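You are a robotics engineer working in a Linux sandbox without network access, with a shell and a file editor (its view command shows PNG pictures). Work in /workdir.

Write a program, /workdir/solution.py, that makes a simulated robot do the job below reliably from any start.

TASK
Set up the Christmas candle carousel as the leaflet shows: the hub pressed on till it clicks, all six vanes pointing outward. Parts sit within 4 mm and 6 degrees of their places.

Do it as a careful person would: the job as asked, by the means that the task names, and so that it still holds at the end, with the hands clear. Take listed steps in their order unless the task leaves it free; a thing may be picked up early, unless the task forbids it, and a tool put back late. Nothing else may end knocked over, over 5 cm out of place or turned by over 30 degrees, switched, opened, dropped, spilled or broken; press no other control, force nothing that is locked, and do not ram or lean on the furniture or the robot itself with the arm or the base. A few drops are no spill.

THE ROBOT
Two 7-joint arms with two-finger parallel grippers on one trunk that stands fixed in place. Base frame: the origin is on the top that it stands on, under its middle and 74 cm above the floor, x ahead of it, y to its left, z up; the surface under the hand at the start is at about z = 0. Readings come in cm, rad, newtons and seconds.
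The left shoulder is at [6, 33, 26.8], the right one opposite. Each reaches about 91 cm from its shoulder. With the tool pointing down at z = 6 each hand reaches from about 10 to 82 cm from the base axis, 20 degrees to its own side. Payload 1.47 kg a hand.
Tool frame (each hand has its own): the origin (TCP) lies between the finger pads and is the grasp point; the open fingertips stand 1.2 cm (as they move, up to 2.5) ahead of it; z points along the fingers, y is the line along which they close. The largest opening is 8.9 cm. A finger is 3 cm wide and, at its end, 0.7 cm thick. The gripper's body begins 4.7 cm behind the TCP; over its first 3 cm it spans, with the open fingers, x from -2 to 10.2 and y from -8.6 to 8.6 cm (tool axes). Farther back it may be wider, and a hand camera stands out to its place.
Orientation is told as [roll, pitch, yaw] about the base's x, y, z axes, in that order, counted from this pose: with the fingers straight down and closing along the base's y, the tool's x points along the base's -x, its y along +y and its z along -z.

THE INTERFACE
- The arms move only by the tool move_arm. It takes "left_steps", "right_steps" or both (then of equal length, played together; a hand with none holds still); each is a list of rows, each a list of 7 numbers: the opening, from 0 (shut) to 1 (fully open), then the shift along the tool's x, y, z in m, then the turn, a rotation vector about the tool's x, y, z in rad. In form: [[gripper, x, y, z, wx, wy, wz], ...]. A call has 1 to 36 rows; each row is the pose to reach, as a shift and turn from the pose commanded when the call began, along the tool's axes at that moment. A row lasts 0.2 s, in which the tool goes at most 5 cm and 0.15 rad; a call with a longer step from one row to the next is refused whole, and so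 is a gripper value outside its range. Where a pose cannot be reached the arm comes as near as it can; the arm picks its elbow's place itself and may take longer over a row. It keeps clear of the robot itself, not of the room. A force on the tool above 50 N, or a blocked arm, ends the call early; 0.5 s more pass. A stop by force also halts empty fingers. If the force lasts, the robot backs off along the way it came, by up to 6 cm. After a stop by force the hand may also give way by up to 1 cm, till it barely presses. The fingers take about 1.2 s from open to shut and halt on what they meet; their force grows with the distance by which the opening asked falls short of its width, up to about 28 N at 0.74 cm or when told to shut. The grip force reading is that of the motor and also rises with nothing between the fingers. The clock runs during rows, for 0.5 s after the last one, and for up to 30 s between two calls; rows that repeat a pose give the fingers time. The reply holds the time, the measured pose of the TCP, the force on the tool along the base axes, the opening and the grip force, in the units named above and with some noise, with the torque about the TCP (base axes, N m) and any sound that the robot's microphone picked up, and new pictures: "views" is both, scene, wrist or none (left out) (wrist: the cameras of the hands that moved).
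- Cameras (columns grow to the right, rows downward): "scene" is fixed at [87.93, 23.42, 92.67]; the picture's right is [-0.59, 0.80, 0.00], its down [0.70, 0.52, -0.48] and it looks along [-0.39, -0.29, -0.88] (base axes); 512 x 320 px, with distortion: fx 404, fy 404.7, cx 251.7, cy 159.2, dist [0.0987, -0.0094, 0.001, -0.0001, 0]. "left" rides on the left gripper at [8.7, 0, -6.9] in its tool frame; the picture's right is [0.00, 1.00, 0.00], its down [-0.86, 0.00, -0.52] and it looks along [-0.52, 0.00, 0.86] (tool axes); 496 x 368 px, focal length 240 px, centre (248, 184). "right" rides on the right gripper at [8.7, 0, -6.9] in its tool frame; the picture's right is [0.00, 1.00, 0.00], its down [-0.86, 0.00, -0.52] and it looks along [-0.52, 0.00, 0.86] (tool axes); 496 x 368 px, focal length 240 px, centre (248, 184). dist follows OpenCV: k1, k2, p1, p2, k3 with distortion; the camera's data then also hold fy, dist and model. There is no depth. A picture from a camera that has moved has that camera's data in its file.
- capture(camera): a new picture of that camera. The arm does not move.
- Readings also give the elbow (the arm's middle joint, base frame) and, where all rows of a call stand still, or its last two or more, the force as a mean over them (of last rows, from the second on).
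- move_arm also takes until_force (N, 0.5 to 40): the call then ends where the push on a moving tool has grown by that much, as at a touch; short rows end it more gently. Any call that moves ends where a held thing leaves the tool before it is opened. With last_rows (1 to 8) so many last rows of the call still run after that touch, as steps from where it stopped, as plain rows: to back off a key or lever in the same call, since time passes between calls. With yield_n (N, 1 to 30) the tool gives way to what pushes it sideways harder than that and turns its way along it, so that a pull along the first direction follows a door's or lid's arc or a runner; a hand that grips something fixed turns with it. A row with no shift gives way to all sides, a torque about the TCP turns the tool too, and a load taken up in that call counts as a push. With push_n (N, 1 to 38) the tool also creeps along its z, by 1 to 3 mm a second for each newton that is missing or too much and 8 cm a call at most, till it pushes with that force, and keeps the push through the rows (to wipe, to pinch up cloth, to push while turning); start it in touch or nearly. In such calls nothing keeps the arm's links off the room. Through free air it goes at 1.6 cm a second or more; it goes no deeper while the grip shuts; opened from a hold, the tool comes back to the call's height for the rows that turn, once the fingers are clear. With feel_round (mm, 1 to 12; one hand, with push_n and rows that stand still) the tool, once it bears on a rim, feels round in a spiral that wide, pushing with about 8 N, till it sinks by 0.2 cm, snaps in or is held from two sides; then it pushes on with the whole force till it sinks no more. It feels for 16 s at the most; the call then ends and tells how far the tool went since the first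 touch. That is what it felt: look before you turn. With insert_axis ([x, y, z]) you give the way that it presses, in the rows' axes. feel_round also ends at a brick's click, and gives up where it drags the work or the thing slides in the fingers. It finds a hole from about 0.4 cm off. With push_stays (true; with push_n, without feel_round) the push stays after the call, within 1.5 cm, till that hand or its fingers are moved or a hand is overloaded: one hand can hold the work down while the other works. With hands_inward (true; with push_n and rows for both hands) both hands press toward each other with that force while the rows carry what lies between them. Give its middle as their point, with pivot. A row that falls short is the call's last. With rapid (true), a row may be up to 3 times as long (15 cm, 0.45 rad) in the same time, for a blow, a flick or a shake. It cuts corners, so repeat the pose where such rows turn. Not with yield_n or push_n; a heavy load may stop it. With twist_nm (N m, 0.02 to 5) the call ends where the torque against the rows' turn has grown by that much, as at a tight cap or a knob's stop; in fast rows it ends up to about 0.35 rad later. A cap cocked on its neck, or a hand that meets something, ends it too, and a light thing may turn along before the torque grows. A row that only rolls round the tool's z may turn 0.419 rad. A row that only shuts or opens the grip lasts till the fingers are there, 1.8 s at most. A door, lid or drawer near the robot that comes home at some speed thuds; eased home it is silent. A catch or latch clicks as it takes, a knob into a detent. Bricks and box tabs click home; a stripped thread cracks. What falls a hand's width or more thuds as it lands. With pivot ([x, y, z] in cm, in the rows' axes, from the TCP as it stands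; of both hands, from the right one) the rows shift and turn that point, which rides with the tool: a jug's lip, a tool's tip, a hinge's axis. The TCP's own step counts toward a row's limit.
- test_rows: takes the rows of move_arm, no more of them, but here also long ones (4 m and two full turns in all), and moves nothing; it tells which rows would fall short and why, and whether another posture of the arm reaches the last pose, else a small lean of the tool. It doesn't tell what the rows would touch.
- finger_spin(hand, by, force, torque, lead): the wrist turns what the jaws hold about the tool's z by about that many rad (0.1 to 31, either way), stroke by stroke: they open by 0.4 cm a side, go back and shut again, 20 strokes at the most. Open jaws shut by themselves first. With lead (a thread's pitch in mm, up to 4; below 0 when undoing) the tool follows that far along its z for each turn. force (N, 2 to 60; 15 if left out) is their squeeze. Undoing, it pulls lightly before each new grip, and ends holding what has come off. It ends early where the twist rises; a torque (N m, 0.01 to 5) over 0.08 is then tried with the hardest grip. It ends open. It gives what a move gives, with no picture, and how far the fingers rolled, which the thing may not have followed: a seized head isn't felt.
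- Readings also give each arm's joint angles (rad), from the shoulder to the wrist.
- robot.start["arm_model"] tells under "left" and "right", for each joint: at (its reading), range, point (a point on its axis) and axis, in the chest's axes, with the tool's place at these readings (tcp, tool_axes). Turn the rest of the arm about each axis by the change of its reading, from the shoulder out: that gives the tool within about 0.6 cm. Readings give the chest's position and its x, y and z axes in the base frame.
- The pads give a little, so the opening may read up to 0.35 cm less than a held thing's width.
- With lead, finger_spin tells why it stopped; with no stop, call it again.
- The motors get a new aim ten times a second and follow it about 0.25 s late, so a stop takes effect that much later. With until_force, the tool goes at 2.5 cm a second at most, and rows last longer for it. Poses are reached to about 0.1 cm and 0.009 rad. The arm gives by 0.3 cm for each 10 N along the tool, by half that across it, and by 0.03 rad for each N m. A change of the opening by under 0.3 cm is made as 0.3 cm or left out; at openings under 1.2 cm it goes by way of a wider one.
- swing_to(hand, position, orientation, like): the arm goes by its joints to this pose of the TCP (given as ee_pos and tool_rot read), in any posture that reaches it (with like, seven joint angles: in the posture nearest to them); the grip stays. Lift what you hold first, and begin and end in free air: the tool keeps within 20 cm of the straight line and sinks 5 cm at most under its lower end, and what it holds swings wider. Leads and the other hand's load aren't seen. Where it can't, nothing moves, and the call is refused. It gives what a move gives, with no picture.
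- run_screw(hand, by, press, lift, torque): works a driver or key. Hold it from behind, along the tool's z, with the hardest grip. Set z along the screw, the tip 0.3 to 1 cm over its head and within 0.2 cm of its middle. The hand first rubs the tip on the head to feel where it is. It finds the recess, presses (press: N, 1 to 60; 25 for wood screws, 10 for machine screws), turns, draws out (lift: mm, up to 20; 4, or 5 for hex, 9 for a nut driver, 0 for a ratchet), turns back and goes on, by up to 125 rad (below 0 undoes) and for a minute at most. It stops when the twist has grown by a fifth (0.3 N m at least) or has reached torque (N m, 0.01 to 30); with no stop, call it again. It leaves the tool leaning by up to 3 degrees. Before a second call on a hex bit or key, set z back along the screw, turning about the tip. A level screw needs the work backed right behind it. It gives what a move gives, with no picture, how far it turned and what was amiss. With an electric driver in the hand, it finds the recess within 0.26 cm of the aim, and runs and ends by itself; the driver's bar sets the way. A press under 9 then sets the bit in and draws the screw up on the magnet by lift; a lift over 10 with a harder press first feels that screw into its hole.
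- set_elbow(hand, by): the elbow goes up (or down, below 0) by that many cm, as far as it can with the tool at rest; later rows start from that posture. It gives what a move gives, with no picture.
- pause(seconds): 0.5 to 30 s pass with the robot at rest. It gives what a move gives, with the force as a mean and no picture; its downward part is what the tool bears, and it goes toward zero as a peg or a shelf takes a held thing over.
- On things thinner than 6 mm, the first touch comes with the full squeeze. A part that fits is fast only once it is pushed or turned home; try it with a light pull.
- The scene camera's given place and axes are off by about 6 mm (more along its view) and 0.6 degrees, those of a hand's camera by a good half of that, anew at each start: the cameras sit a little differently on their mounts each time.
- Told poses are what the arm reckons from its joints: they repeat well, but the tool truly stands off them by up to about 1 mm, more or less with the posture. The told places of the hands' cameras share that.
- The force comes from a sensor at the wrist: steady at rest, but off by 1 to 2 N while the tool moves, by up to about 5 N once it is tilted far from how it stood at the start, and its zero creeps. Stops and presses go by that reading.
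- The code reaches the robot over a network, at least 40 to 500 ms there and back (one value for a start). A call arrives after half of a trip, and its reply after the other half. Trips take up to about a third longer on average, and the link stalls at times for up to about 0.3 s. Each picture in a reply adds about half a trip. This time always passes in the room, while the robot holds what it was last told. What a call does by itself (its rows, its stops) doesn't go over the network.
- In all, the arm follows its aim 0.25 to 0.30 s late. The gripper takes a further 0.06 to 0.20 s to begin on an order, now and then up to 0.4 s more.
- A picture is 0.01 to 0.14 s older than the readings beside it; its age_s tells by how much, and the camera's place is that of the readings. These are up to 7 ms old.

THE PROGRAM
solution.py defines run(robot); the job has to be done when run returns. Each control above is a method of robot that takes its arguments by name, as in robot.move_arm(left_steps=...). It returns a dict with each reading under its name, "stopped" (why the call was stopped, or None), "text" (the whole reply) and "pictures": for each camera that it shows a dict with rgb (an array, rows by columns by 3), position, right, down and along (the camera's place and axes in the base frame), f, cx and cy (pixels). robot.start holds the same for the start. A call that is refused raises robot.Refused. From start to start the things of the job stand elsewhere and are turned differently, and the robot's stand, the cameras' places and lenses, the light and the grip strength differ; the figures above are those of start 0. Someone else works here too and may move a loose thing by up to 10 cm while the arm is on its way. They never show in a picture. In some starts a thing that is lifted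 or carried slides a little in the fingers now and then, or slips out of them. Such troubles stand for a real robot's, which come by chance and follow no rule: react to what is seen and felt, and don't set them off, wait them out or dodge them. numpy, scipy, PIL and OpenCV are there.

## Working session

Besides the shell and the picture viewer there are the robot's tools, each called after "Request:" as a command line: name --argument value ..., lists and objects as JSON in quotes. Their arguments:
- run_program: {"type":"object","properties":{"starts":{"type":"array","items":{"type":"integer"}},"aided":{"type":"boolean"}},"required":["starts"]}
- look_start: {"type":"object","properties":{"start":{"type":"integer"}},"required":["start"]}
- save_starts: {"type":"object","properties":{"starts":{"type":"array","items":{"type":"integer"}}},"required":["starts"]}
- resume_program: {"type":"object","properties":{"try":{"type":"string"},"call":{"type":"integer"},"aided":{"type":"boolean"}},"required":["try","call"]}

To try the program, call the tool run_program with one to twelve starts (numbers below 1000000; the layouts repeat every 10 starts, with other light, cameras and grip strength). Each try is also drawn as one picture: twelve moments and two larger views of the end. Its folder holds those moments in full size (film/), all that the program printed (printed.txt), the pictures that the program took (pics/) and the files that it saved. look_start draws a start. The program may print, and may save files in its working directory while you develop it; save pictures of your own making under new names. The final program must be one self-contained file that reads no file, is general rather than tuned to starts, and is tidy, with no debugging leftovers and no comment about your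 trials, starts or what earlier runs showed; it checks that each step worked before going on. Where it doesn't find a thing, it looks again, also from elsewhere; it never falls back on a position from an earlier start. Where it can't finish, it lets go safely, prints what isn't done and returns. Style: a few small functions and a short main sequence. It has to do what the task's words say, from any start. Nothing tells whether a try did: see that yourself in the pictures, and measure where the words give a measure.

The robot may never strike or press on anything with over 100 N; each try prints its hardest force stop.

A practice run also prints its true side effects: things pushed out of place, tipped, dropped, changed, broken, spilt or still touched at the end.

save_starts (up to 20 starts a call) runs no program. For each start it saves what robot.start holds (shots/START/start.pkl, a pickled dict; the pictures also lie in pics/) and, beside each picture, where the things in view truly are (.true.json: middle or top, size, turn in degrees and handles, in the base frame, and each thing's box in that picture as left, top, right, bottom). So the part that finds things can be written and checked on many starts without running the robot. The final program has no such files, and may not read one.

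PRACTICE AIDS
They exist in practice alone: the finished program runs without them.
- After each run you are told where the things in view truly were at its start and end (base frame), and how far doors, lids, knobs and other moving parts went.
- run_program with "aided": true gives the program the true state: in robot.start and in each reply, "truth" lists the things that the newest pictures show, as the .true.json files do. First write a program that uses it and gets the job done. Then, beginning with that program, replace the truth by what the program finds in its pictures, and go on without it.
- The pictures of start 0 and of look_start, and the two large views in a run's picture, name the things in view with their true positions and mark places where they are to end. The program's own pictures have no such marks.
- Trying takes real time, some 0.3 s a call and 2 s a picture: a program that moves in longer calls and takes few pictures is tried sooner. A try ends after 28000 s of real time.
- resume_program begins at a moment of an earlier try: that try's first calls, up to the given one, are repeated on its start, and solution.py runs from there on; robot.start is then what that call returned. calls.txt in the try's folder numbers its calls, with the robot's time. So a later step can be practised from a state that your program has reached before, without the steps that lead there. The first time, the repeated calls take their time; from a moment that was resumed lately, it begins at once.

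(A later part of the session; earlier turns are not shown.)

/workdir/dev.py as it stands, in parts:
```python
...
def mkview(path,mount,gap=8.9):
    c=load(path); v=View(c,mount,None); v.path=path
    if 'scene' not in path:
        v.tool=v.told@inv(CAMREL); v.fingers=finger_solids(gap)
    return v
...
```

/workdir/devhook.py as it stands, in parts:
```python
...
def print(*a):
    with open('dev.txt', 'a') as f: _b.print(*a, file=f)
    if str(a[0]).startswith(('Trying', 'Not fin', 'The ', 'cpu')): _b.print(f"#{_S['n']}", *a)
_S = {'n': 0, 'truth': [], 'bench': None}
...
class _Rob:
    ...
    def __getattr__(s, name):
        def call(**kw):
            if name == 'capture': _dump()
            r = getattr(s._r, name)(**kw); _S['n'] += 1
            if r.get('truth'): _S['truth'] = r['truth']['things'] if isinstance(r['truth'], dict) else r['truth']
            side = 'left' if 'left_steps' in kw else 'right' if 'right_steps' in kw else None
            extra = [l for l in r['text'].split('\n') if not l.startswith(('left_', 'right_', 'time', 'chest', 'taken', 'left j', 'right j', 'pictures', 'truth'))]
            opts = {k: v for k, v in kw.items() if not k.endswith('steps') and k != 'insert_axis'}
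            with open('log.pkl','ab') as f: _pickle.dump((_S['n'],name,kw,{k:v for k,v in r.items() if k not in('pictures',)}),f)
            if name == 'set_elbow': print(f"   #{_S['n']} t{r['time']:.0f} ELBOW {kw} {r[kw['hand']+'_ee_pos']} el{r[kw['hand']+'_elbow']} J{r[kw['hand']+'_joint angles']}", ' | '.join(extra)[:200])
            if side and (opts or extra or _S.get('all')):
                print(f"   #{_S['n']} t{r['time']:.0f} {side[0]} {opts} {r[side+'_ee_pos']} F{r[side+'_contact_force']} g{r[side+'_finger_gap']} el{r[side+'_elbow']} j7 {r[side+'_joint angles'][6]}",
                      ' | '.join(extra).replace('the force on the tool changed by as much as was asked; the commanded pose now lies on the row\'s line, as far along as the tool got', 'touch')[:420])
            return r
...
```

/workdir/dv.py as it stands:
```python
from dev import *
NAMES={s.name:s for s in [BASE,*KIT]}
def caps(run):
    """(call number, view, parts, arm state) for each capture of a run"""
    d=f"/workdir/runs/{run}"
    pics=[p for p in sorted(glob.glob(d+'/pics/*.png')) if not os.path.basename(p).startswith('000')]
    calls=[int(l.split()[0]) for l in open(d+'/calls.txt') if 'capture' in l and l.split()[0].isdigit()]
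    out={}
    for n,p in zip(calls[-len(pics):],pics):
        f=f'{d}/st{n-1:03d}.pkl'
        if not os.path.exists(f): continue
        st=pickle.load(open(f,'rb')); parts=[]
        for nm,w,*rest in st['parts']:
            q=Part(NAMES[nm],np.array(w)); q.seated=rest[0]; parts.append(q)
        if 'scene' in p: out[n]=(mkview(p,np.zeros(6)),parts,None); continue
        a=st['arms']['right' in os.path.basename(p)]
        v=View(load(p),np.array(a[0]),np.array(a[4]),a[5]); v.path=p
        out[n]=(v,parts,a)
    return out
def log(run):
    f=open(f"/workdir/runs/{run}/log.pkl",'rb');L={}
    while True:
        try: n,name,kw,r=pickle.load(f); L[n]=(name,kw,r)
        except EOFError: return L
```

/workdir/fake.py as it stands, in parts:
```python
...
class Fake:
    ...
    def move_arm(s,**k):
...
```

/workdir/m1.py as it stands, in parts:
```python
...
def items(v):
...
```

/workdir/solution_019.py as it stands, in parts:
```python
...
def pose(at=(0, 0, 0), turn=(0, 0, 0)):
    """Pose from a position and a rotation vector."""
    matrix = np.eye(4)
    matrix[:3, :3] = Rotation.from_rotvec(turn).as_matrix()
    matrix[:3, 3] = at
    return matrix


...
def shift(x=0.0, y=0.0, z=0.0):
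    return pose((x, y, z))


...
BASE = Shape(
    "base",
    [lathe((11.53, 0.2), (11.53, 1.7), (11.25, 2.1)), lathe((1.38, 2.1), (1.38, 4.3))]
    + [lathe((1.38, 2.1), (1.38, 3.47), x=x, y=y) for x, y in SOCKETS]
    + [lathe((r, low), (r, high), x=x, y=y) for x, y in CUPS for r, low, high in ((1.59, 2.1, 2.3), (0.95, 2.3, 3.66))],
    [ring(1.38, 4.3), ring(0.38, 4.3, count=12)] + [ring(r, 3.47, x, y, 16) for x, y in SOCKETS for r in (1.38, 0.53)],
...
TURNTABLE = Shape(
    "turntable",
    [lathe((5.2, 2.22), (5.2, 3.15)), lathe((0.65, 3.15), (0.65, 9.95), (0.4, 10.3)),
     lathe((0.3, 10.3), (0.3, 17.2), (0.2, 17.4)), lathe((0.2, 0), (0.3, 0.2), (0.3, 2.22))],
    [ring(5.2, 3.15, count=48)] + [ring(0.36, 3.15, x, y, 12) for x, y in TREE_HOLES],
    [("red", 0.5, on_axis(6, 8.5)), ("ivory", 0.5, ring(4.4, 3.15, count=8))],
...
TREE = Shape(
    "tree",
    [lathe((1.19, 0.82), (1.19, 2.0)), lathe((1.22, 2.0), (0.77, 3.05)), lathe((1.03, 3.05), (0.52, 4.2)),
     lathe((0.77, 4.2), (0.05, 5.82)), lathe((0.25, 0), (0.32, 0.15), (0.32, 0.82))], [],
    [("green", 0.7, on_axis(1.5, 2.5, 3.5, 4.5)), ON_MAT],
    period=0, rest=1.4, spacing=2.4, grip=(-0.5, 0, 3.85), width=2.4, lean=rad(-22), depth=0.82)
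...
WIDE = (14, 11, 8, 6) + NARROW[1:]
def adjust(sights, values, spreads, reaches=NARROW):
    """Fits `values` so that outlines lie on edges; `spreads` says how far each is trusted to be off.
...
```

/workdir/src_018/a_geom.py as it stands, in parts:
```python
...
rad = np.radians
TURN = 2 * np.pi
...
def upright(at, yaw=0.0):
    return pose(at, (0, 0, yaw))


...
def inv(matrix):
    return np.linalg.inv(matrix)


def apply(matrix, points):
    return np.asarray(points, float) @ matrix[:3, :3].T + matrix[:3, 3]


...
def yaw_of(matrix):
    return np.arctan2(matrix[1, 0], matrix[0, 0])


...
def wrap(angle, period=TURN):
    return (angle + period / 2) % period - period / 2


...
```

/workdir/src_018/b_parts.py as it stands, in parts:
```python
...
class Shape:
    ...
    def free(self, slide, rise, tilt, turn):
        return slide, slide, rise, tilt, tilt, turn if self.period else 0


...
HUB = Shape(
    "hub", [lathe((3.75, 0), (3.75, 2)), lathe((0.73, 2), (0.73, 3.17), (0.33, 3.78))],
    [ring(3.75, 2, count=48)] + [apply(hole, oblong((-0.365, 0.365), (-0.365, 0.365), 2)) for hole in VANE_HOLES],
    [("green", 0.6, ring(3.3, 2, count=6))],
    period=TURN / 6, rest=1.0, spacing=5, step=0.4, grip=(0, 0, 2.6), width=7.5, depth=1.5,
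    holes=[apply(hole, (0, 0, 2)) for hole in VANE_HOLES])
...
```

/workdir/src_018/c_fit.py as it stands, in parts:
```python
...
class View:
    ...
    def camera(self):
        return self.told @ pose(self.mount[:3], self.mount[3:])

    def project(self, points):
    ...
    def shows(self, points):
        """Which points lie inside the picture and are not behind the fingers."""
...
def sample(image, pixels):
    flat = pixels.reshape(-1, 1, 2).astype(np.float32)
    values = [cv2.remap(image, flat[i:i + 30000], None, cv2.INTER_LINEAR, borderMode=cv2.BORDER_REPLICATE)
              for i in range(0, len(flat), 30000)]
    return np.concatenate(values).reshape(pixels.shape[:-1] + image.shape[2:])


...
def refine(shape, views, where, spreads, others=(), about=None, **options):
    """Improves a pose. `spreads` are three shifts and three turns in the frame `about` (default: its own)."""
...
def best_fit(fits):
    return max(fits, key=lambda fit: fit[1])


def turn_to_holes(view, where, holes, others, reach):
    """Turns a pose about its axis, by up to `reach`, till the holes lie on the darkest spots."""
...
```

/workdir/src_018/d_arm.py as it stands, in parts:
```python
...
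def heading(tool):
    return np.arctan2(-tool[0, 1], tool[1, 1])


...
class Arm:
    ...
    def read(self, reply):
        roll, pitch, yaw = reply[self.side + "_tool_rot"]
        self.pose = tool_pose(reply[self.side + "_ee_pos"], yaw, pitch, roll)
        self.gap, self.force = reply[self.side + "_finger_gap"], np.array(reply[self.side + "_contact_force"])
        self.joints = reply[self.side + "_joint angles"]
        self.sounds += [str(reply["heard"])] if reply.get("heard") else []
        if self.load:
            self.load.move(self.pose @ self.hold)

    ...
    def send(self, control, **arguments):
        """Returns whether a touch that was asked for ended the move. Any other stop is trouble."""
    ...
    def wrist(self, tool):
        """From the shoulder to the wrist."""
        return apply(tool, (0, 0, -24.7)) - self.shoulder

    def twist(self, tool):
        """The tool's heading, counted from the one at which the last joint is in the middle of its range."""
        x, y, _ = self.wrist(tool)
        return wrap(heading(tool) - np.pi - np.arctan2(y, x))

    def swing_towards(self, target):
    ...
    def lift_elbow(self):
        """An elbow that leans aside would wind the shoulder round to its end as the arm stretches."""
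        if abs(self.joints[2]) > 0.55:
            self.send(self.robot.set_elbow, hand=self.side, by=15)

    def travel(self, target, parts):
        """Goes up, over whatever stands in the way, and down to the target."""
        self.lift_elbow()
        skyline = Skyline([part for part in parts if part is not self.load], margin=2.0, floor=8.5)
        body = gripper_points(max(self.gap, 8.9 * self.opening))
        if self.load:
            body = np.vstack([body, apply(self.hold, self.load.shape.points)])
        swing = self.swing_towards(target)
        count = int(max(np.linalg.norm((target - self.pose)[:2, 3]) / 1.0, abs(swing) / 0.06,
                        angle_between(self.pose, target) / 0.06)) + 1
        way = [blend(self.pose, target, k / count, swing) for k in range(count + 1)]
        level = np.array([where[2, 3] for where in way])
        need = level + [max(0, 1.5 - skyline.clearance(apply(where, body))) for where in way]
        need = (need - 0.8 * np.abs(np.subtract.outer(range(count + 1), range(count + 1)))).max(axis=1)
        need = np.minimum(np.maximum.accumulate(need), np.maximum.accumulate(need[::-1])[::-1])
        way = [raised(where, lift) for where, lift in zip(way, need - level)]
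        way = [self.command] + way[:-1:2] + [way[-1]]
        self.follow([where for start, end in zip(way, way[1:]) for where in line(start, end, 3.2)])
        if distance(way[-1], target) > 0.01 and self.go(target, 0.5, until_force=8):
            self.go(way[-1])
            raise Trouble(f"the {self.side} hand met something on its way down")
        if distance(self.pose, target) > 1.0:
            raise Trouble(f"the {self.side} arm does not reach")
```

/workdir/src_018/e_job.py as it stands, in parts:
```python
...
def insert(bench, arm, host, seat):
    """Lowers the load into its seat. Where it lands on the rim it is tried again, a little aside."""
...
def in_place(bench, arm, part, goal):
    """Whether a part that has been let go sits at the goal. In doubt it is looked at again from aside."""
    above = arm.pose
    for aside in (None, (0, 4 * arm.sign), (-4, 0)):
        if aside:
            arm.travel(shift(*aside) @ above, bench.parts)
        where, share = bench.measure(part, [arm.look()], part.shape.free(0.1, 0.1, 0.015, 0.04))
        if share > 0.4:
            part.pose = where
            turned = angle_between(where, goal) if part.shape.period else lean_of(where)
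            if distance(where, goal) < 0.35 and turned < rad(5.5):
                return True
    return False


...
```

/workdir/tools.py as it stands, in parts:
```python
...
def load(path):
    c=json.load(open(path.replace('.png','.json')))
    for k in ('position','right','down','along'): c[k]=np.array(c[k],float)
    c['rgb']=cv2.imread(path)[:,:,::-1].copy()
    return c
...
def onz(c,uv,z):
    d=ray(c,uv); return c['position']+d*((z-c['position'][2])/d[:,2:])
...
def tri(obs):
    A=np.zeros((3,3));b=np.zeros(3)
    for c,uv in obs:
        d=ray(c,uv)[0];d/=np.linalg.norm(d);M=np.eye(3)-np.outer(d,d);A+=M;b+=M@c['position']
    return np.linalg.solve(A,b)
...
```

View /workdir/v/a.png

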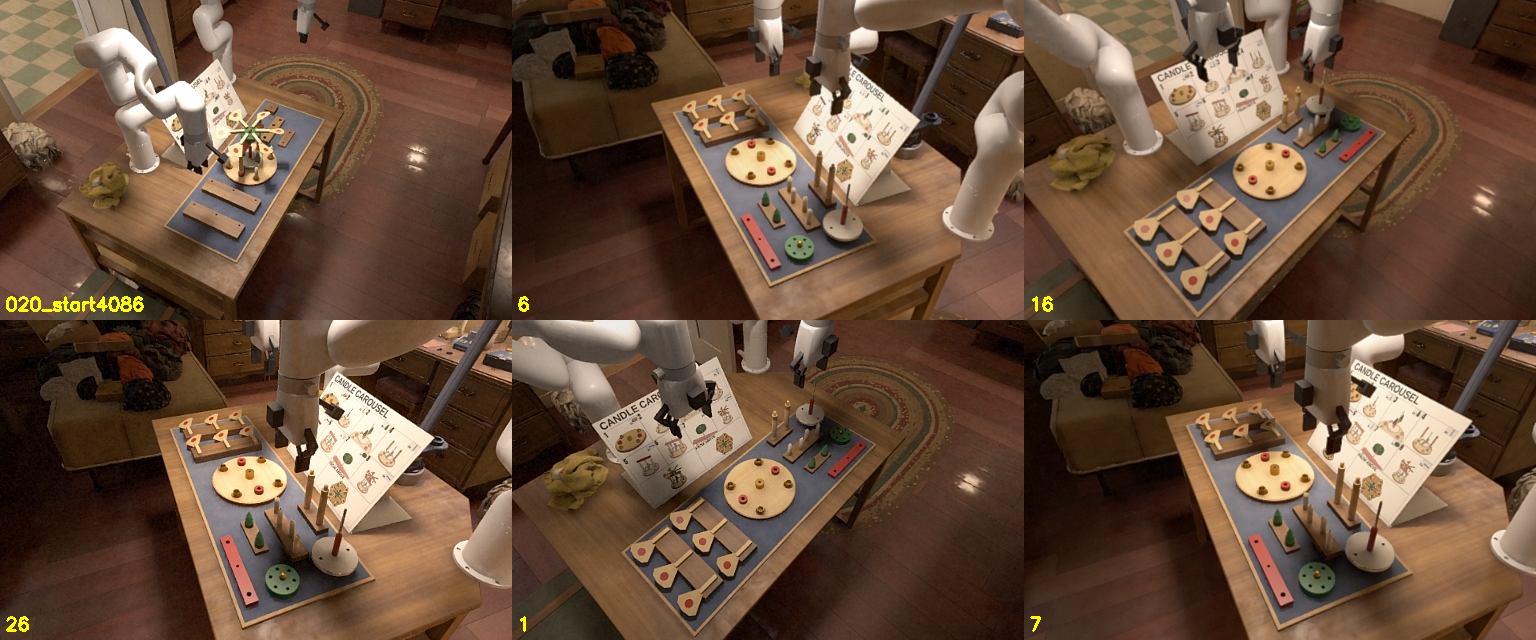

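```bash
cd /workdir && cat > t_leaf2.py <<'EOF'
from dev import *
from scipy.optimize import minimize
np.set_printoptions(precision=1,suppress=True,linewidth=200)
a,b=load('shots/16/pics/000_scene.png'),load('shots/6/pics/000_scene.png')
print('top +y',tri([(a,(238,29)),(b,(407,120))]),'bottom -y',onz(a,(173,165),0),onz(b,(281,133),0),'bottom +y',onz(b,(348,205),0))
def leaf(v):
    x0,y0,yaw,W,back,H=v
    return apply(upright((x0,y0,0.2),yaw),[(0,-W/2,0),(0,W/2,0),(-back,W/2,H),(-back,-W/2,H)])
def score(v,views,blur):
    tot=0;Q=leaf(v)
    for vw in views:
        for a,b in zip(Q,np.roll(Q,-1,0)):
            P=np.linspace(a,b,50);ok=(apply(inv(vw.camera()),P)[:,2]>3)&vw.shows(P)
            if ok.sum()<2: continue
            uv=vw.project(P[ok]);d=uv[-1]-uv[0];n=np.array([d[1],-d[0]])/np.linalg.norm(d)
            if n@(vw.project(Q.mean(0)[None])[0]-uv.mean(0))<0:n=-n
            tot+=np.clip(np.mean([sample(vw.L,uv+k*n)-sample(vw.L,uv-k*n) for k in np.linspace(.5,blur,3)],0),0,.6).sum()
    return tot
def views(k):
    V=[mkview(f'shots/{i}/pics/000_scene.png',np.zeros(6)) for i in (k,k+10,k+20)]
    for v in V: v.L=np.log(v.rgb[...,2]+5)
    return V
if __name__=='__main__':
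    t=tri([(a,(238,29)),(b,(407,120))]); f=onz(b,(348,205),0)[0]
    v=np.array([f[0],f[1]-21,0,42,f[0]-t[0],t[2]]);V=views(6)
    for blur in (5,2.5):
        sc=np.array([.5,.5,.01,.5,.5,.5]);v=v+sc*minimize(lambda d:-score(v+d*sc,V,blur),np.zeros(6),method='Nelder-Mead',options=dict(initial_simplex=np.vstack([np.zeros(6),np.eye(6)]),xatol=.05,fatol=.1)).x
    print(v);ims=[];out={}
    for k in range(10):
        V=views(k)
        _,dx,dy=max((score(v+(dx,dy,0,0,0,0),V,5),dx,dy) for dx in np.arange(-3,7,1) for dy in np.arange(-17,6,1))
        w=v+(dx,dy,0,0,0,0);sc=np.array([.5,.5,.02,0,0,0])
        for blur in (5,2.5): w=w+sc*np.r_[minimize(lambda d:-score(w+np.r_[d,0,0,0]*sc,V,blur),np.zeros(3),method='Nelder-Mead',options=dict(initial_simplex=np.vstack([np.zeros(3),np.eye(3)]),xatol=.05,fatol=.1)).x,0,0,0]
        print(k,round(score(w,V,2.5)),leaf(w)[3],leaf(w)[2]);out[k]=leaf(w)
        im=V[1].picture['rgb'][:,:,::-1].copy();cv2.polylines(im,[V[1].project(leaf(w)).astype(np.int32)],True,(0,255,0),1);ims.append(cv2.resize(im,(307,192),interpolation=cv2.INTER_AREA))
    cv2.imwrite('v/a.png',np.vstack([np.hstack(ims[:5]),np.hstack(ims[5:])]));pickle.dump(out,open('v/leaf.pkl','wb'))
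EOF
timeout 550 python3 t_leaf2.py
```

```text
top +y [13.9 15.9 25.7] bottom -y [[ 25.1 -27.4   0. ]] [[ 29.7 -22.7   0. ]] bottom +y [[29.1 16.6  0. ]]
[27.3 -6.3 -0.  42.7 15.4 26.2]
0 202 [ 13.7 -27.4  26.4] [15.2 15.4 26.4]
1 212 [ 17.  -39.7  26.4] [18.3  3.  26.4]
2 194 [ 15.7 -26.2  26.4] [12.8 16.4 26.4]
3 170 [ 13.9 -23.5  26.4] [12.2 19.2 26.4]
4 183 [ 15.1 -24.2  26.4] [14.2 18.5 26.4]
5 250 [ 15.7 -30.2  26.4] [15.4 12.5 26.4]
6 225 [ 11.  -26.9  26.4] [12.9 15.8 26.4]
7 232 [ 12.  -26.5  26.4] [11.7 16.2 26.4]
8 226 [ 14.5 -25.2  26.4] [15.  17.6 26.4]
9 232 [ 18.6 -36.2  26.4] [17.3  6.5 26.4]
```

View /workdir/v/a.png

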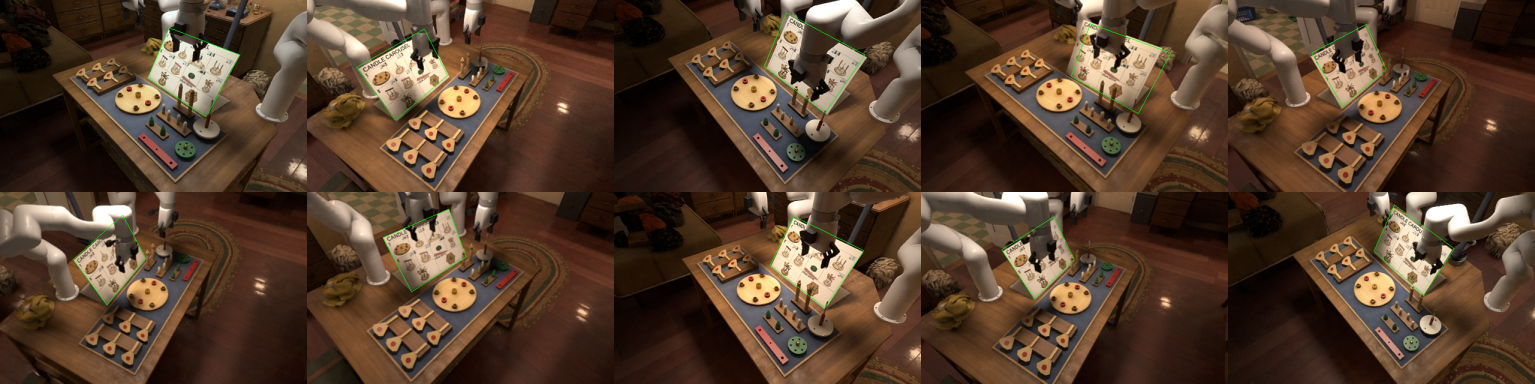

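```bash
cd /workdir && python3 - <<'EOF'
from dv import *
a=cv2.imread('runs/019_start4086/pics/000_scene.png');b=cv2.imread('runs/020_start4086/pics/351_scene.png')
c=lambda im:cv2.resize(im[40:190,130:290],None,fx=3.2,fy=3.2,interpolation=cv2.INTER_CUBIC)
g=lambda im:cv2.cvtColor(c(im),cv2.COLOR_BGR2GRAY)
cv2.imwrite('v/a.png',np.hstack([c(a),c(b),np.dstack([g(a),g(b),g(b)])]))
L=log('017_start6')
last=None
for n,(name,kw,r) in L.items():
    if name=='capture' or not ('right_steps' in kw or kw.get('hand')=='right'): continue
    p=np.array(r['right_ee_pos']);J=np.array(r['right_joint angles'])
    if last is not None and np.linalg.norm(p[:2]-last[:2])<3 and abs(J[0]-lj)<.06: continue
    last=p;lj=J[0]
    print(n,name[:4],p.round(0),'bear %.2f'%np.arctan2(p[1]+33,p[0]-6),'yaw %.1f'%r['right_tool_rot'][2],J[:3].round(2),np.round(r['right_elbow']))
EOF
```

```text
1 set_ [ 40. -23.  30.] bear 0.28 yaw 0.0 [ 0.61 -0.45 -0.27] [  0. -39.  55.]
2 move [ 43. -37.  30.] bear -0.12 yaw -2.3 [ 0.09 -0.38 -0.18] [  0. -34.  56.]
3 move [ 44. -43.  30.] bear -0.25 yaw 3.1 [-0.08 -0.3  -0.15] [  2. -34.  56.]
18 move [ 47. -11.  22.] bear 0.49 yaw -1.6 [ 0.36 -0.01  0.14] [ 10. -31.  56.]
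20 move [ 49. -14.  14.] bear 0.42 yaw -3.1 [0.35 0.13 0.07] [ 14. -30.  55.]
22 move [ 47. -16.  22.] bear 0.39 yaw 1.6 [ 0.34 -0.08  0.05] [  9. -32.  56.]
24 move [ 49. -14.  25.] bear 0.42 yaw 3.1 [0.37 0.   0.05] [ 11. -31.  56.]
26 move [ 52. -28.  30.] bear 0.12 yaw 3.1 [ 0.22 -0.06 -0.1 ] [ 10. -33.  56.]
28 move [ 52. -48.  30.] bear -0.31 yaw 3.1 [ 0.    0.01 -0.32] [ 11. -35.  56.]
30 move [ 44. -43.  30.] bear -0.25 yaw -3.1 [ 0.03 -0.3  -0.25] [  2. -34.  56.]
46 move [54.  4. 14.] bear 0.66 yaw 1.6 [0.43 0.41 0.17] [ 20. -25.  52.]
53 move [ 51. -14.  24.] bear 0.41 yaw -3.1 [0.13 0.38 0.27] [ 21. -30.  52.]
61 move [ 44. -43.  30.] bear -0.25 yaw 3.1 [-0.18 -0.29 -0.06] [  3. -33.  56.]
80 move [37.  5. 20.] bear 0.89 yaw 2.1 [0.11 0.12 0.8 ] [ 13. -28.  56.]
87 move [ 47. -21.  29.] bear 0.29 yaw 1.6 [-0.23 -0.2   0.47] [  5. -30.  56.]
95 move [37. 11. 20.] bear 0.96 yaw -2.1 [0.27 0.34 0.78] [ 18. -26.  53.]
101 set_ [37. 11. 17.] bear 0.96 yaw -2.1 [0.47 0.33 0.54] [ 17. -24.  53.]
102 move [47. -6. 22.] bear 0.58 yaw -1.6 [0.15 0.08 0.44] [ 13. -30.  56.]
110 move [ 44. -43.  30.] bear -0.26 yaw -3.1 [-0.3  -0.3   0.03] [  3. -32.  56.]
127 move [45.  3. 19.] bear 0.75 yaw -1.6 [0.37 0.42 0.53] [ 20. -25.  52.]
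134 move [ 54. -20.  19.] bear 0.27 yaw -3.1 [0.07 0.27 0.19] [ 19. -31.  54.]
142 move [47.  7. 16.] bear 0.78 yaw 2.1 [0.45 0.38 0.29] [ 19. -25.  52.]
149 move [54. -7. 19.] bear 0.50 yaw 3.1 [0.2  0.45 0.32] [ 23. -28.  51.]
157 move [ 44. -43.  30.] bear -0.26 yaw -3.1 [-0.22 -0.3  -0.04] [  3. -32.  56.]
229 move [ 48. -32.  12.] bear 0.03 yaw 1.6 [-0.23 -0.    0.26] [ 11. -33.  56.]
236 move [ 43. -18.  28.] bear 0.38 yaw -2.6 [ 0.13 -0.27  0.22] [  3. -32.  56.]
237 move [ 40. -12.  28.] bear 0.55 yaw -1.6 [ 0.31 -0.26  0.22] [  3. -33.  56.]
239 move [47. -9. 26.] bear 0.52 yaw -1.6 [ 0.3  -0.01  0.22] [ 10. -30.  56.]
244 move [ 38. -32.  15.] bear 0.04 yaw -1.6 [ 0.11 -0.39 -0.07] [ -0. -34.  56.]
251 move [ 43. -11.  29.] bear 0.52 yaw 2.6 [-0.01 -0.18  0.49] [  5. -30.  56.]
259 move [ 58. -32.  14.] bear 0.03 yaw 1.6 [-0.21  0.29  0.25] [ 19. -34.  53.]
266 move [45. -7. 28.] bear 0.59 yaw -2.6 [ 0.06 -0.04  0.53] [  9. -30.  56.]
268 move [ 50. -11.  26.] bear 0.45 yaw -2.6 [0.   0.07 0.47] [ 13. -31.  56.]
273 move [ 48. -45.  12.] bear -0.27 yaw -1.6 [-0.3   0.04  0.03] [ 12. -35.  56.]
280 move [ 43. -15.  28.] bear 0.44 yaw -2.6 [-0.11 -0.26  0.5 ] [  3. -30.  56.]
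288 move [ 38. -45.  12.] bear -0.34 yaw -1.6 [-0.16 -0.27 -0.19] [  3. -34.  56.]
295 move [ 47. -18.  28.] bear 0.36 yaw -1.6 [ 0.09 -0.16  0.25] [  6. -32.  56.]
303 move [ 58. -45.  13.] bear -0.22 yaw -1.6 [-0.18  0.32 -0.04] [ 20. -36.  53.]
310 move [ 50. -16.  28.] bear 0.37 yaw -0.5 [ 0.1  -0.02  0.27] [ 10. -31.  56.]
318 move [ 44. -43.  30.] bear -0.26 yaw 3.1 [-0.34 -0.29  0.07] [  3. -32.  56.]
```

View /workdir/v/a.png

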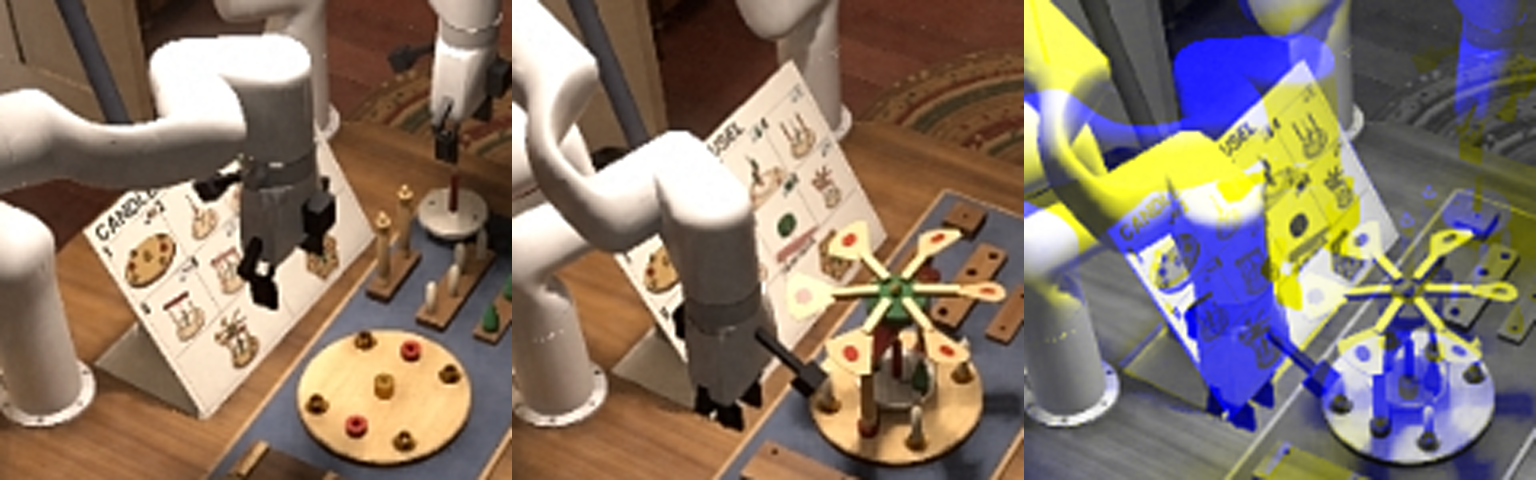

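```bash
cd /workdir && cat > solution.py <<'EOF'
import numpy as np
def run(robot):
    r = robot.start
    def show(tag, r):
        print(tag, r["time"], r["right_ee_pos"], r["right_tool_rot"], r["right_joint angles"], r["right_elbow"], r["stopped"], r["right_finger_gap"])
    for turn in (0.5, 0.3, -0.3):
        like = np.add(r["right_joint angles"], (turn, 0, -turn, 0, 0, 0, 0)).tolist()
        r = robot.swing_to(hand="right", position=list(r["right_ee_pos"]), orientation=list(r["right_tool_rot"]), like=like)
        show(turn, r)
    print([l for l in r["text"].split("\n") if not l.startswith(("left", "right", "chest"))])
    r = robot.move_arm(right_steps=[[0.32, 0.01 * k, -0.004 * k, 0, 0, 0, 0] for k in range(1, 16)])
    show("out", r)
    for turn in (0.4, -0.4):
        like = np.add(r["right_joint angles"], (turn, 0, -turn, 0, 0, 0, 0)).tolist()
        r = robot.swing_to(hand="right", position=list(r["right_ee_pos"]), orientation=list(r["right_tool_rot"]), like=like)
        show(turn, r)
    r = robot.move_arm(right_steps=[[0.32, -0.01 * k, 0.004 * k, 0, 0, 0, 0] for k in range(1, 16)])
    show("in", r)
EOF
```

```text
(no output)
```

Request:
resume_program --try "019_start4086" --call 303

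```text
start 4086: the program ran to its end; ended at 827 s after 7 calls; force stops 0; side effects: none; picture: runs/021_start4086/film.png
truly, at the start (base frame, cm): white turntable middle [39.3, 21.7, 10.0], turned 90.0 degrees; wooden fir tree middle [53.8, 4.5, 4.3], turned 90.0 degrees; wooden fir tree middle [53.8, 11.5, 4.3], turned 90.0 degrees; turned pillar middle [36.8, 4.5, 8.7], turned 90.0 degrees; turned pillar middle [36.8, 11.0, 8.7], turned 90.0 degrees; red cross beam middle [60.8, 15.5, 1.7], turned 90.0 degrees; short ivory candle middle [45.3, 3.0, 4.6], turned 90.0 degrees; short ivory candle middle [46.5, 7.5, 4.6], turned 90.0 degrees; short ivory candle middle [45.3, 12.0, 4.6], turned 90.0 degrees; short ivory candle middle [46.5, 16.5, 4.6], turned 90.0 degrees; wooden vane middle [58.3, -35.1, 4.0], turned -90.0 degrees; wooden vane middle [48.3, -35.1, 4.0], turned -90.0 degrees; wooden vane middle [38.3, -35.1, 4.0], turned -90.0 degrees; wooden vane middle [58.3, -48.1, 4.0], turned -90.0 degrees; wooden vane middle [48.3, -48.1, 4.0], turned -90.0 degrees; wooden vane middle [38.3, -48.1, 4.0], turned -90.0 degrees
truly, at the end (base frame, cm): white turntable middle [46.8, -13.5, 11.9], turned 90.0 degrees; wooden fir tree middle [50.4, -13.5, 8.4], turned 180.0 degrees; wooden fir tree middle [43.3, -13.5, 8.4], turned -180.0 degrees; turned pillar middle [46.8, -21.0, 10.4], turned -31.0 degrees; turned pillar middle [46.8, -6.0, 10.4], turned 120.0 degrees; red cross beam middle [46.8, -13.5, 16.9], turned 90.0 degrees; short ivory candle middle [53.3, -20.0, 6.6], turned -1.0 degrees; short ivory candle middle [53.4, -7.0, 6.6], turned 150.0 degrees; short ivory candle middle [40.3, -20.0, 6.6], turned 60.0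 degrees; wooden vane middle [53.5, -9.6, 21.1], turned 30.0 degrees; wooden vane middle [46.8, -5.8, 21.1], turned 90.0 degrees; wooden vane middle [40.1, -9.7, 21.1], turned 150.0 degrees; wooden vane middle [53.6, -17.4, 21.1], turned -30.0 degrees; wooden vane middle [40.2, -17.4, 21.1], turned -150.0 degrees; wooden vane middle [46.9, -21.3, 21.1], turned -90.0 degrees; green vane hub middle [46.8, -13.5, 20.9], turned 30.0 degrees
0.5 813.3 [44.02, -42.89, 29.98] [-0.005, -0.002, 3.142] [0.105, -0.305, -0.314, 2.129, -0.091, 1.307, -0.171] [2.1, -35.0, 56.2] None 2.81
0.3 814.7 [44.01, -42.9, 29.96] [-0.007, -0.001, 3.142] [0.358, -0.342, -0.529, 2.128, -0.169, 1.318, -0.101] [1.7, -37.41, 55.9] None 2.81
-0.3 816.1 [44.02, -42.92, 30.0] [-0.007, -0.001, 3.142] [0.115, -0.307, -0.323, 2.129, -0.094, 1.307, -0.169] [2.11, -35.1, 56.2] None 2.81
['time: 816.1']
out 820.0 [58.99, -36.85, 29.98] [-0.005, -0.002, 3.142] [0.168, 0.188, -0.271, 1.609, 0.058, 1.353, -0.112] [16.5, -32.59, 54.6] None 2.81
0.4 821.4 [58.95, -36.87, 29.97] [-0.007, -0.002, 3.142] [0.485, 0.218, -0.637, 1.611, 0.14, 1.358, -0.169] [16.7, -30.89, 54.51] None 2.81
-0.4 823.0 [58.98, -36.9, 29.97] [-0.005, 0.0, 3.142] [0.131, 0.185, -0.23, 1.613, 0.049, 1.349, -0.106] [16.49, -32.8, 54.7] None 2.81
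in 826.9 [43.96, -42.85, 29.95] [-0.007, 0.0, 3.14] [0.063, -0.305, -0.279, 2.133, -0.079, 1.304, -0.182] [2.1, -34.68, 56.31] None 2.81
```

```bash
cd /workdir && cp solution_019.py solution.py && cat > t_rot.py <<'EOF'
from dev import *
import sys
run=sys.argv[1]; dx=5 if int(run.split('start')[1])%10 in (1,9) else 0
paths=sorted(glob.glob(f'runs/{run}/pics/*.png'))[3:]
B=upright((46.8+dx,-13.5,1.0))
mount={}
for side in ('left','right'):
    m=np.zeros(6);V=[mkview(p,m) for p in paths[:12] if side in p][:5]
    st={}
    def sights(v):
        m[:]=v[:6]; st['b']=B@pose(v[6:9],v[9:]); return [(w,BASE,st['b'],()) for w in V]
    adjust(sights,np.zeros(12),[0.4]*3+[0.008]*3+[0.6,0.6,0.02,0.002,0.002,0.03],WIDE); mount[side]=m
out=[]
for p in paths[20:52]:
    v=mkview(p,mount['left' if 'left' in p else 'right'],3)
    def sights(x):
        T=st['b']@upright((x[0],x[1],2.1),x[2])
        return [(v,TURNTABLE,T,())]+[(v,TREE,T@shift(a,0,2.33),()) for a in (3.56,-3.56)]
    if v.shows(apply(B,[(3.56,0,8),(-3.56,0,8)])).sum()<1: continue
    x,sh=adjust(sights,np.zeros(3),[.1,.1,.1],WIDE[1:])
    out.append(f"{os.path.basename(p)[:5]}:{np.degrees(x[2]):.1f}({sh:.2f})")
print(run,' '.join(out))
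EOF
python3 t_rot.py 019_start80123; python3 t_rot.py 019_start1054
```

```text
019_start80123 099_l:-0.4(0.70) 122_r:0.4(0.73) 148_l:-0.4(0.48) 155_l:-0.2(0.47) 160_r:2.8(0.50) 167_r:-0.2(0.67) 173_r:-0.1(0.75) 184_r:-0.5(0.67) 190_r:-0.1(0.73) 201_l:-0.2(0.66) 206_l:-0.1(0.71) 216_l:-0.4(0.64) 221_l:-0.4(0.77) 231_l:-0.3(0.58) 237_l:-0.3(0.33) 254_r:-1.8(0.08) 261_r:2.0(0.37) 271_r:2.5(0.29) 278_r:2.6(0.30)
019_start1054 100_l:0.2(0.60) 106_r:1.4(0.80) 123_r:0.4(0.69) 148_l:0.0(0.44) 155_l:0.4(0.44) 160_r:2.9(0.47) 167_r:0.3(0.67) 173_r:0.3(0.73) 184_r:0.7(0.63) 189_r:0.6(0.69) 200_l:0.3(0.64) 206_l:0.1(0.68) 215_l:0.3(0.63) 221_l:0.5(0.67) 231_l:0.5(0.60) 236_l:0.4(0.30) 255_r:-3.0(0.10) 260_r:0.3(0.34) 271_r:0.7(0.32) 276_r:0.9(0.29)
```

```bash
cd /workdir && cat > t_rot2.py <<'EOF'
from dev import *
import sys
def mounts(run,paths,B):
    mount={};base={}
    for side in ('left','right'):
        m=np.zeros(6);V=[mkview(p,m) for p in paths[:12] if side in p][:5]
        def sights(v):
            m[:]=v[:6]; base[side]=B@pose(v[6:9],v[9:]); return [(w,BASE,base[side],()) for w in V]
        adjust(sights,np.zeros(12),[0.4]*3+[0.008]*3+[0.6,0.6,0.02,0.002,0.002,0.03],WIDE); mount[side]=m
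    return mount,base
ims=[]
for d in sorted(glob.glob('runs/019_*')):
    run=os.path.basename(d);dx=5 if int(run.split('start')[1])%10 in (1,9) else 0
    paths=sorted(glob.glob(f'{d}/pics/*.png'))[3:]
    mount,base=mounts(run,paths,upright((46.8+dx,-13.5,1.0)))
    k=max(i for i,p in enumerate(paths) if 'left' in p);out=[]
    for p,z in ((paths[k],18.3),(paths[k+2],18.0)):
        side='left' if 'left' in p else 'right'
        v=mkview(p,mount[side],8.9 if side=='left' else 1.2)
        fits=[]
        for dz in (0,.5):
            w=base[side]@upright((0,0,z+dz),TURN/4)
            w,sh=refine(HUB,[v],w,HUB.free(.15,.3,.01,.002),reaches=WIDE[1:]);w=turn_to_holes(v,w,HUB.holes,(),HUB.period/2)
            fits.append(refine(HUB,[v],w,HUB.free(.1,.1,.01,.04)))
        w,sh=best_fit(fits);rel=inv(base[side])@w
        out.append(f"{os.path.basename(p)[:5]} yaw {np.degrees(wrap(yaw_of(rel)-TURN/4,HUB.period)):5.1f} z {rel[2,3]:.2f} ({sh:.2f}) tool {np.degrees(heading(v.tool)):.1f}")
    print(run.ljust(16),' | '.join(out))
    if run[9:] in('80123','1054'): ims.append(np.hstack([cv2.imread(paths[i]) for i in (k-2,k-1,k)]))
cv2.imwrite('v/a.png',np.clip((np.vstack(ims)/255.)**(1/1.4)*255,0,255).astype(np.uint8))
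EOF
python3 t_rot2.py
```

```text
019_start1054    236_l yaw   0.2 z 18.10 (0.79) tool 90.4 | 255_r yaw   0.3 z 18.01 (0.84) tool -89.9
019_start123452  257_l yaw  -0.6 z 18.18 (0.85) tool 89.4 | 274_r yaw  -0.5 z 18.01 (0.81) tool -91.1
019_start2061    246_l yaw   0.3 z 18.12 (0.83) tool 90.2 | 263_r yaw   0.2 z 18.01 (0.78) tool -89.8
019_start3079    242_l yaw   0.7 z 18.10 (0.79) tool 90.7 | 260_r yaw   0.7 z 18.01 (0.80) tool -89.3
019_start4086    238_l yaw   0.2 z 18.15 (0.84) tool 90.2 | 256_r yaw   0.1 z 18.06 (0.79) tool -89.9
019_start5097    251_l yaw   0.5 z 18.09 (0.82) tool 90.4 | 269_r yaw   0.5 z 18.00 (0.81) tool -89.6
019_start60108   241_l yaw  -0.0 z 18.10 (0.77) tool 90.2 | 258_r yaw   0.1 z 18.00 (0.82) tool -90.1
019_start654325  237_l yaw   2.7 z 18.12 (0.76) tool 92.5 | 255_r yaw   2.7 z 17.99 (0.80) tool -87.6
019_start70119   243_l yaw  -1.2 z 18.15 (0.77) tool 92.6 | 260_r yaw  -1.2 z 18.00 (0.78) tool -91.5
019_start80123   237_l yaw  -4.7 z 18.15 (0.82) tool 90.1 | 254_r yaw  -4.7 z 18.04 (0.83) tool -94.9
019_start90131   237_l yaw   1.5 z 18.11 (0.84) tool 91.7 | 254_r yaw   1.7 z 18.02 (0.83) tool -88.7
019_start987650  241_l yaw   0.1 z 18.12 (0.83) tool 90.0 | 258_r yaw   0.1 z 18.01 (0.74) tool -90.1
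```

View /workdir/v/a.png

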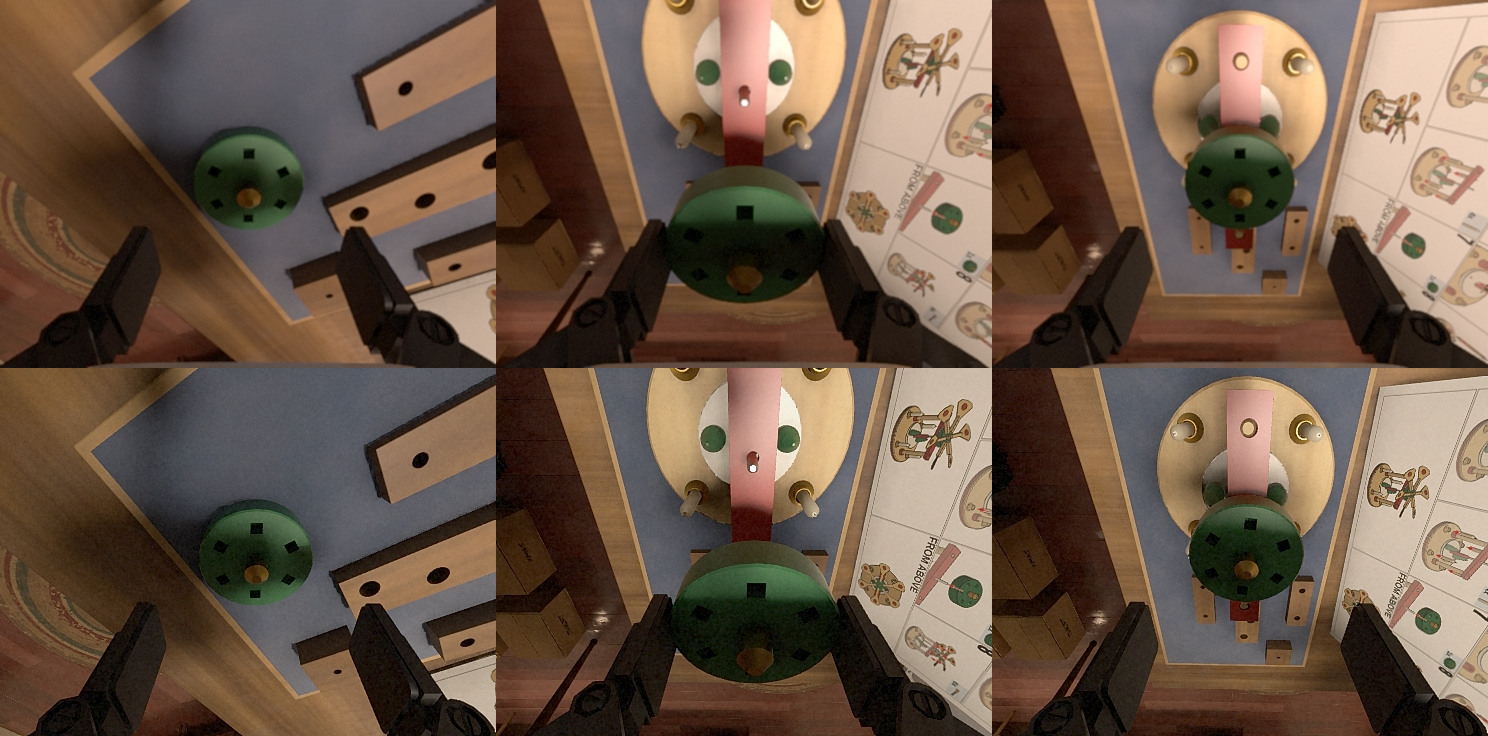

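```bash
cd /workdir && python3 - <<'EOF'
def sub(path, old, new):
    s=open(path).read()
    assert s.count(old)==1,(path,old)
    open(path,'w').write(s.replace(old,new))
sub('src/d_arm.py','''        roll, pitch, yaw = reply[self.side + "_tool_rot"]
''','''        self.angles = roll, pitch, yaw = reply[self.side + "_tool_rot"]
''')
sub('src/d_arm.py','''    def twist(self, tool):
        """The tool's heading, counted from the one at which the last joint is in the middle of its range."""
        x, y, _ = self.wrist(tool)
        return wrap(heading(tool) - np.pi - np.arctan2(y, x))
''','''    def bearing(self, tool):
        x, y, _ = self.wrist(tool)
        return np.arctan2(y, x)

    def twist(self, tool):
        """The tool's heading, counted from the one at which the last joint is in the middle of its range."""
        return wrap(heading(tool) - np.pi - self.bearing(tool))
''')
sub('src/d_arm.py','''    def travel(self, target, parts):
        """Goes up, over whatever stands in the way, and down to the target."""
        self.lift_elbow()
''','''    def turn_shoulder(self, target):
        """The right shoulder's housing faces the leaflet when the first joint is below zero.

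        With the hand at rest, this turns that joint ahead by what it will lose on the way to the target.
        """
        lack = 0.05 + 0.7 * max(0, self.bearing(self.pose) - self.bearing(target)) - self.joints[0]
        if self.side == "right" and lack > 0:
            like = np.add(self.joints, (lack + 0.15) * np.array([1, 0, -1, 0, 0, 0, 0]))
            self.command = self.pose
            self.send(self.robot.swing_to, hand=self.side, position=self.pose[:3, 3].tolist(),
                      orientation=list(self.angles), like=like.tolist())

    def travel(self, target, parts):
        """Goes up, over whatever stands in the way, and down to the target."""
        self.lift_elbow()
        self.turn_shoulder(target)
''')
sub('src/e_job.py','''    above = arm.pose
    for aside in''','''    above, leeway = arm.pose, rad(4 if part.shape is HUB else 5.5)
    for aside in''')
sub('src/e_job.py','''turned < rad(5.5):''','''turned < leeway:''')
s=open('devhook.py').read()
s=s.replace("if name == 'set_elbow': print(f\"   #{_S['n']} t{r['time']:.0f} ELBOW {kw} ","if name in ('set_elbow', 'swing_to'): print(f\"   #{_S['n']} t{r['time']:.0f} {name} ")
open('devhook.py','w').write(s)
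EOF
cat > inject2.py <<'EOF'


# ---- test only: the first seating of the hub is judged wrong, to try the reseating
_in_place2 = in_place
def in_place(bench, arm, part, goal):
    good = _in_place2(bench, arm, part, goal)
    if part.shape is HUB and not _S.get('hub_once'):
        _S['hub_once'] = True
        print('The hub is reseated as a test')
        return False
    return good
EOF
grep -h "inplace.*hub" runs/01[3-7]*/dev.txt | awk '{print $2, $NF}' | tr -d ']' | sort -k2 -n | awk '{printf "%s:%s ", substr($1,1,1), $2}'; echo
python3 - <<'EOF'
import pickle,numpy as np
from scipy.spatial.transform import Rotation as R
from scipy.optimize import least_squares
m=pickle.load(open('/workdir/shots/0/start.pkl','rb'))['arm_model']['right']
def fk(q):
    T=np.eye(4)
    for a,p,d in zip(m['axis'],m['point'],q-np.array(m['at'])):
        M=np.eye(4);M[:3,:3]=R.from_rotvec(np.array(a)/np.linalg.norm(a)*d).as_matrix();M[:3,3]=p-M[:3,:3]@p;T=T@M
    return T[:3,:3]@m['tcp']+T[:3,3],T[:3,:3]
import sys;sys.path.insert(0,'/workdir')
from dv import log
L=log('017_start6')
for n,d in ((80,.6),(95,.5),(127,.3),(268,.6),(273,.5),(303,.4),(310,.6)):
    q=np.array(L[n][2]['right_joint angles']);p,Rm=fk(q);like=q+d*np.array([1,0,-1,0,0,0,0])
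    q2=least_squares(lambda x:np.r_[10*(fk(x)[0]-p),300*R.from_matrix(fk(x)[1]@Rm.T).as_rotvec(),x-like],q).x
    print(n,d,q[:3],q2[:3].round(2),'midway off',(fk((q+q2)/2)[0]-p).round(2))
EOF
./build.sh devhook.py inject2.py
```

```text
T:-0.7 T:-0.4 T:-0.4 T:-0.3 T:-0.3 T:-0.2 T:-0.2 T:-0.2 T:-0.2 T:-0.2 T:-0.2 T:-0.2 T:-0.1 T:-0.1 T:-0.1 T:-0.1 T:-0.1 T:-0.1 T:-0.1 T:-0.1 T:-0.1 T:-0.1 T:-0.1 T: T: T: T: T: T: T:0.1 T:0.1 T:0.1 T:0.2 T:0.2 T:0.2 T:0.2 T:0.3 T:0.3 T:0.3 T:0.6 T:1.2 
80 0.6 [0.112 0.119 0.801] [0.69 0.09 0.2 ] midway off [-0.03 -0.04 -0.3 ]
95 0.5 [0.274 0.34  0.778] [0.7  0.26 0.29] midway off [-0.12 -0.07 -0.57]
127 0.3 [0.367 0.415 0.532] [0.6  0.38 0.24] midway off [-0.06 -0.02 -0.2 ]
268 0.6 [0.003 0.068 0.466] [ 0.59  0.06 -0.14] midway off [-0.01 -0.   -0.15]
273 0.5 [-0.295  0.042  0.026] [ 0.2   0.05 -0.47] midway off [-0.02  0.01 -0.07]
303 0.4 [-0.183  0.325 -0.038] [ 0.14  0.35 -0.4 ] midway off [-0.1   0.01 -0.28]
310 0.6 [ 0.099 -0.023  0.269] [ 0.7  -0.02 -0.33] midway off [-0.   -0.    0.05]
1193 solution.py
```

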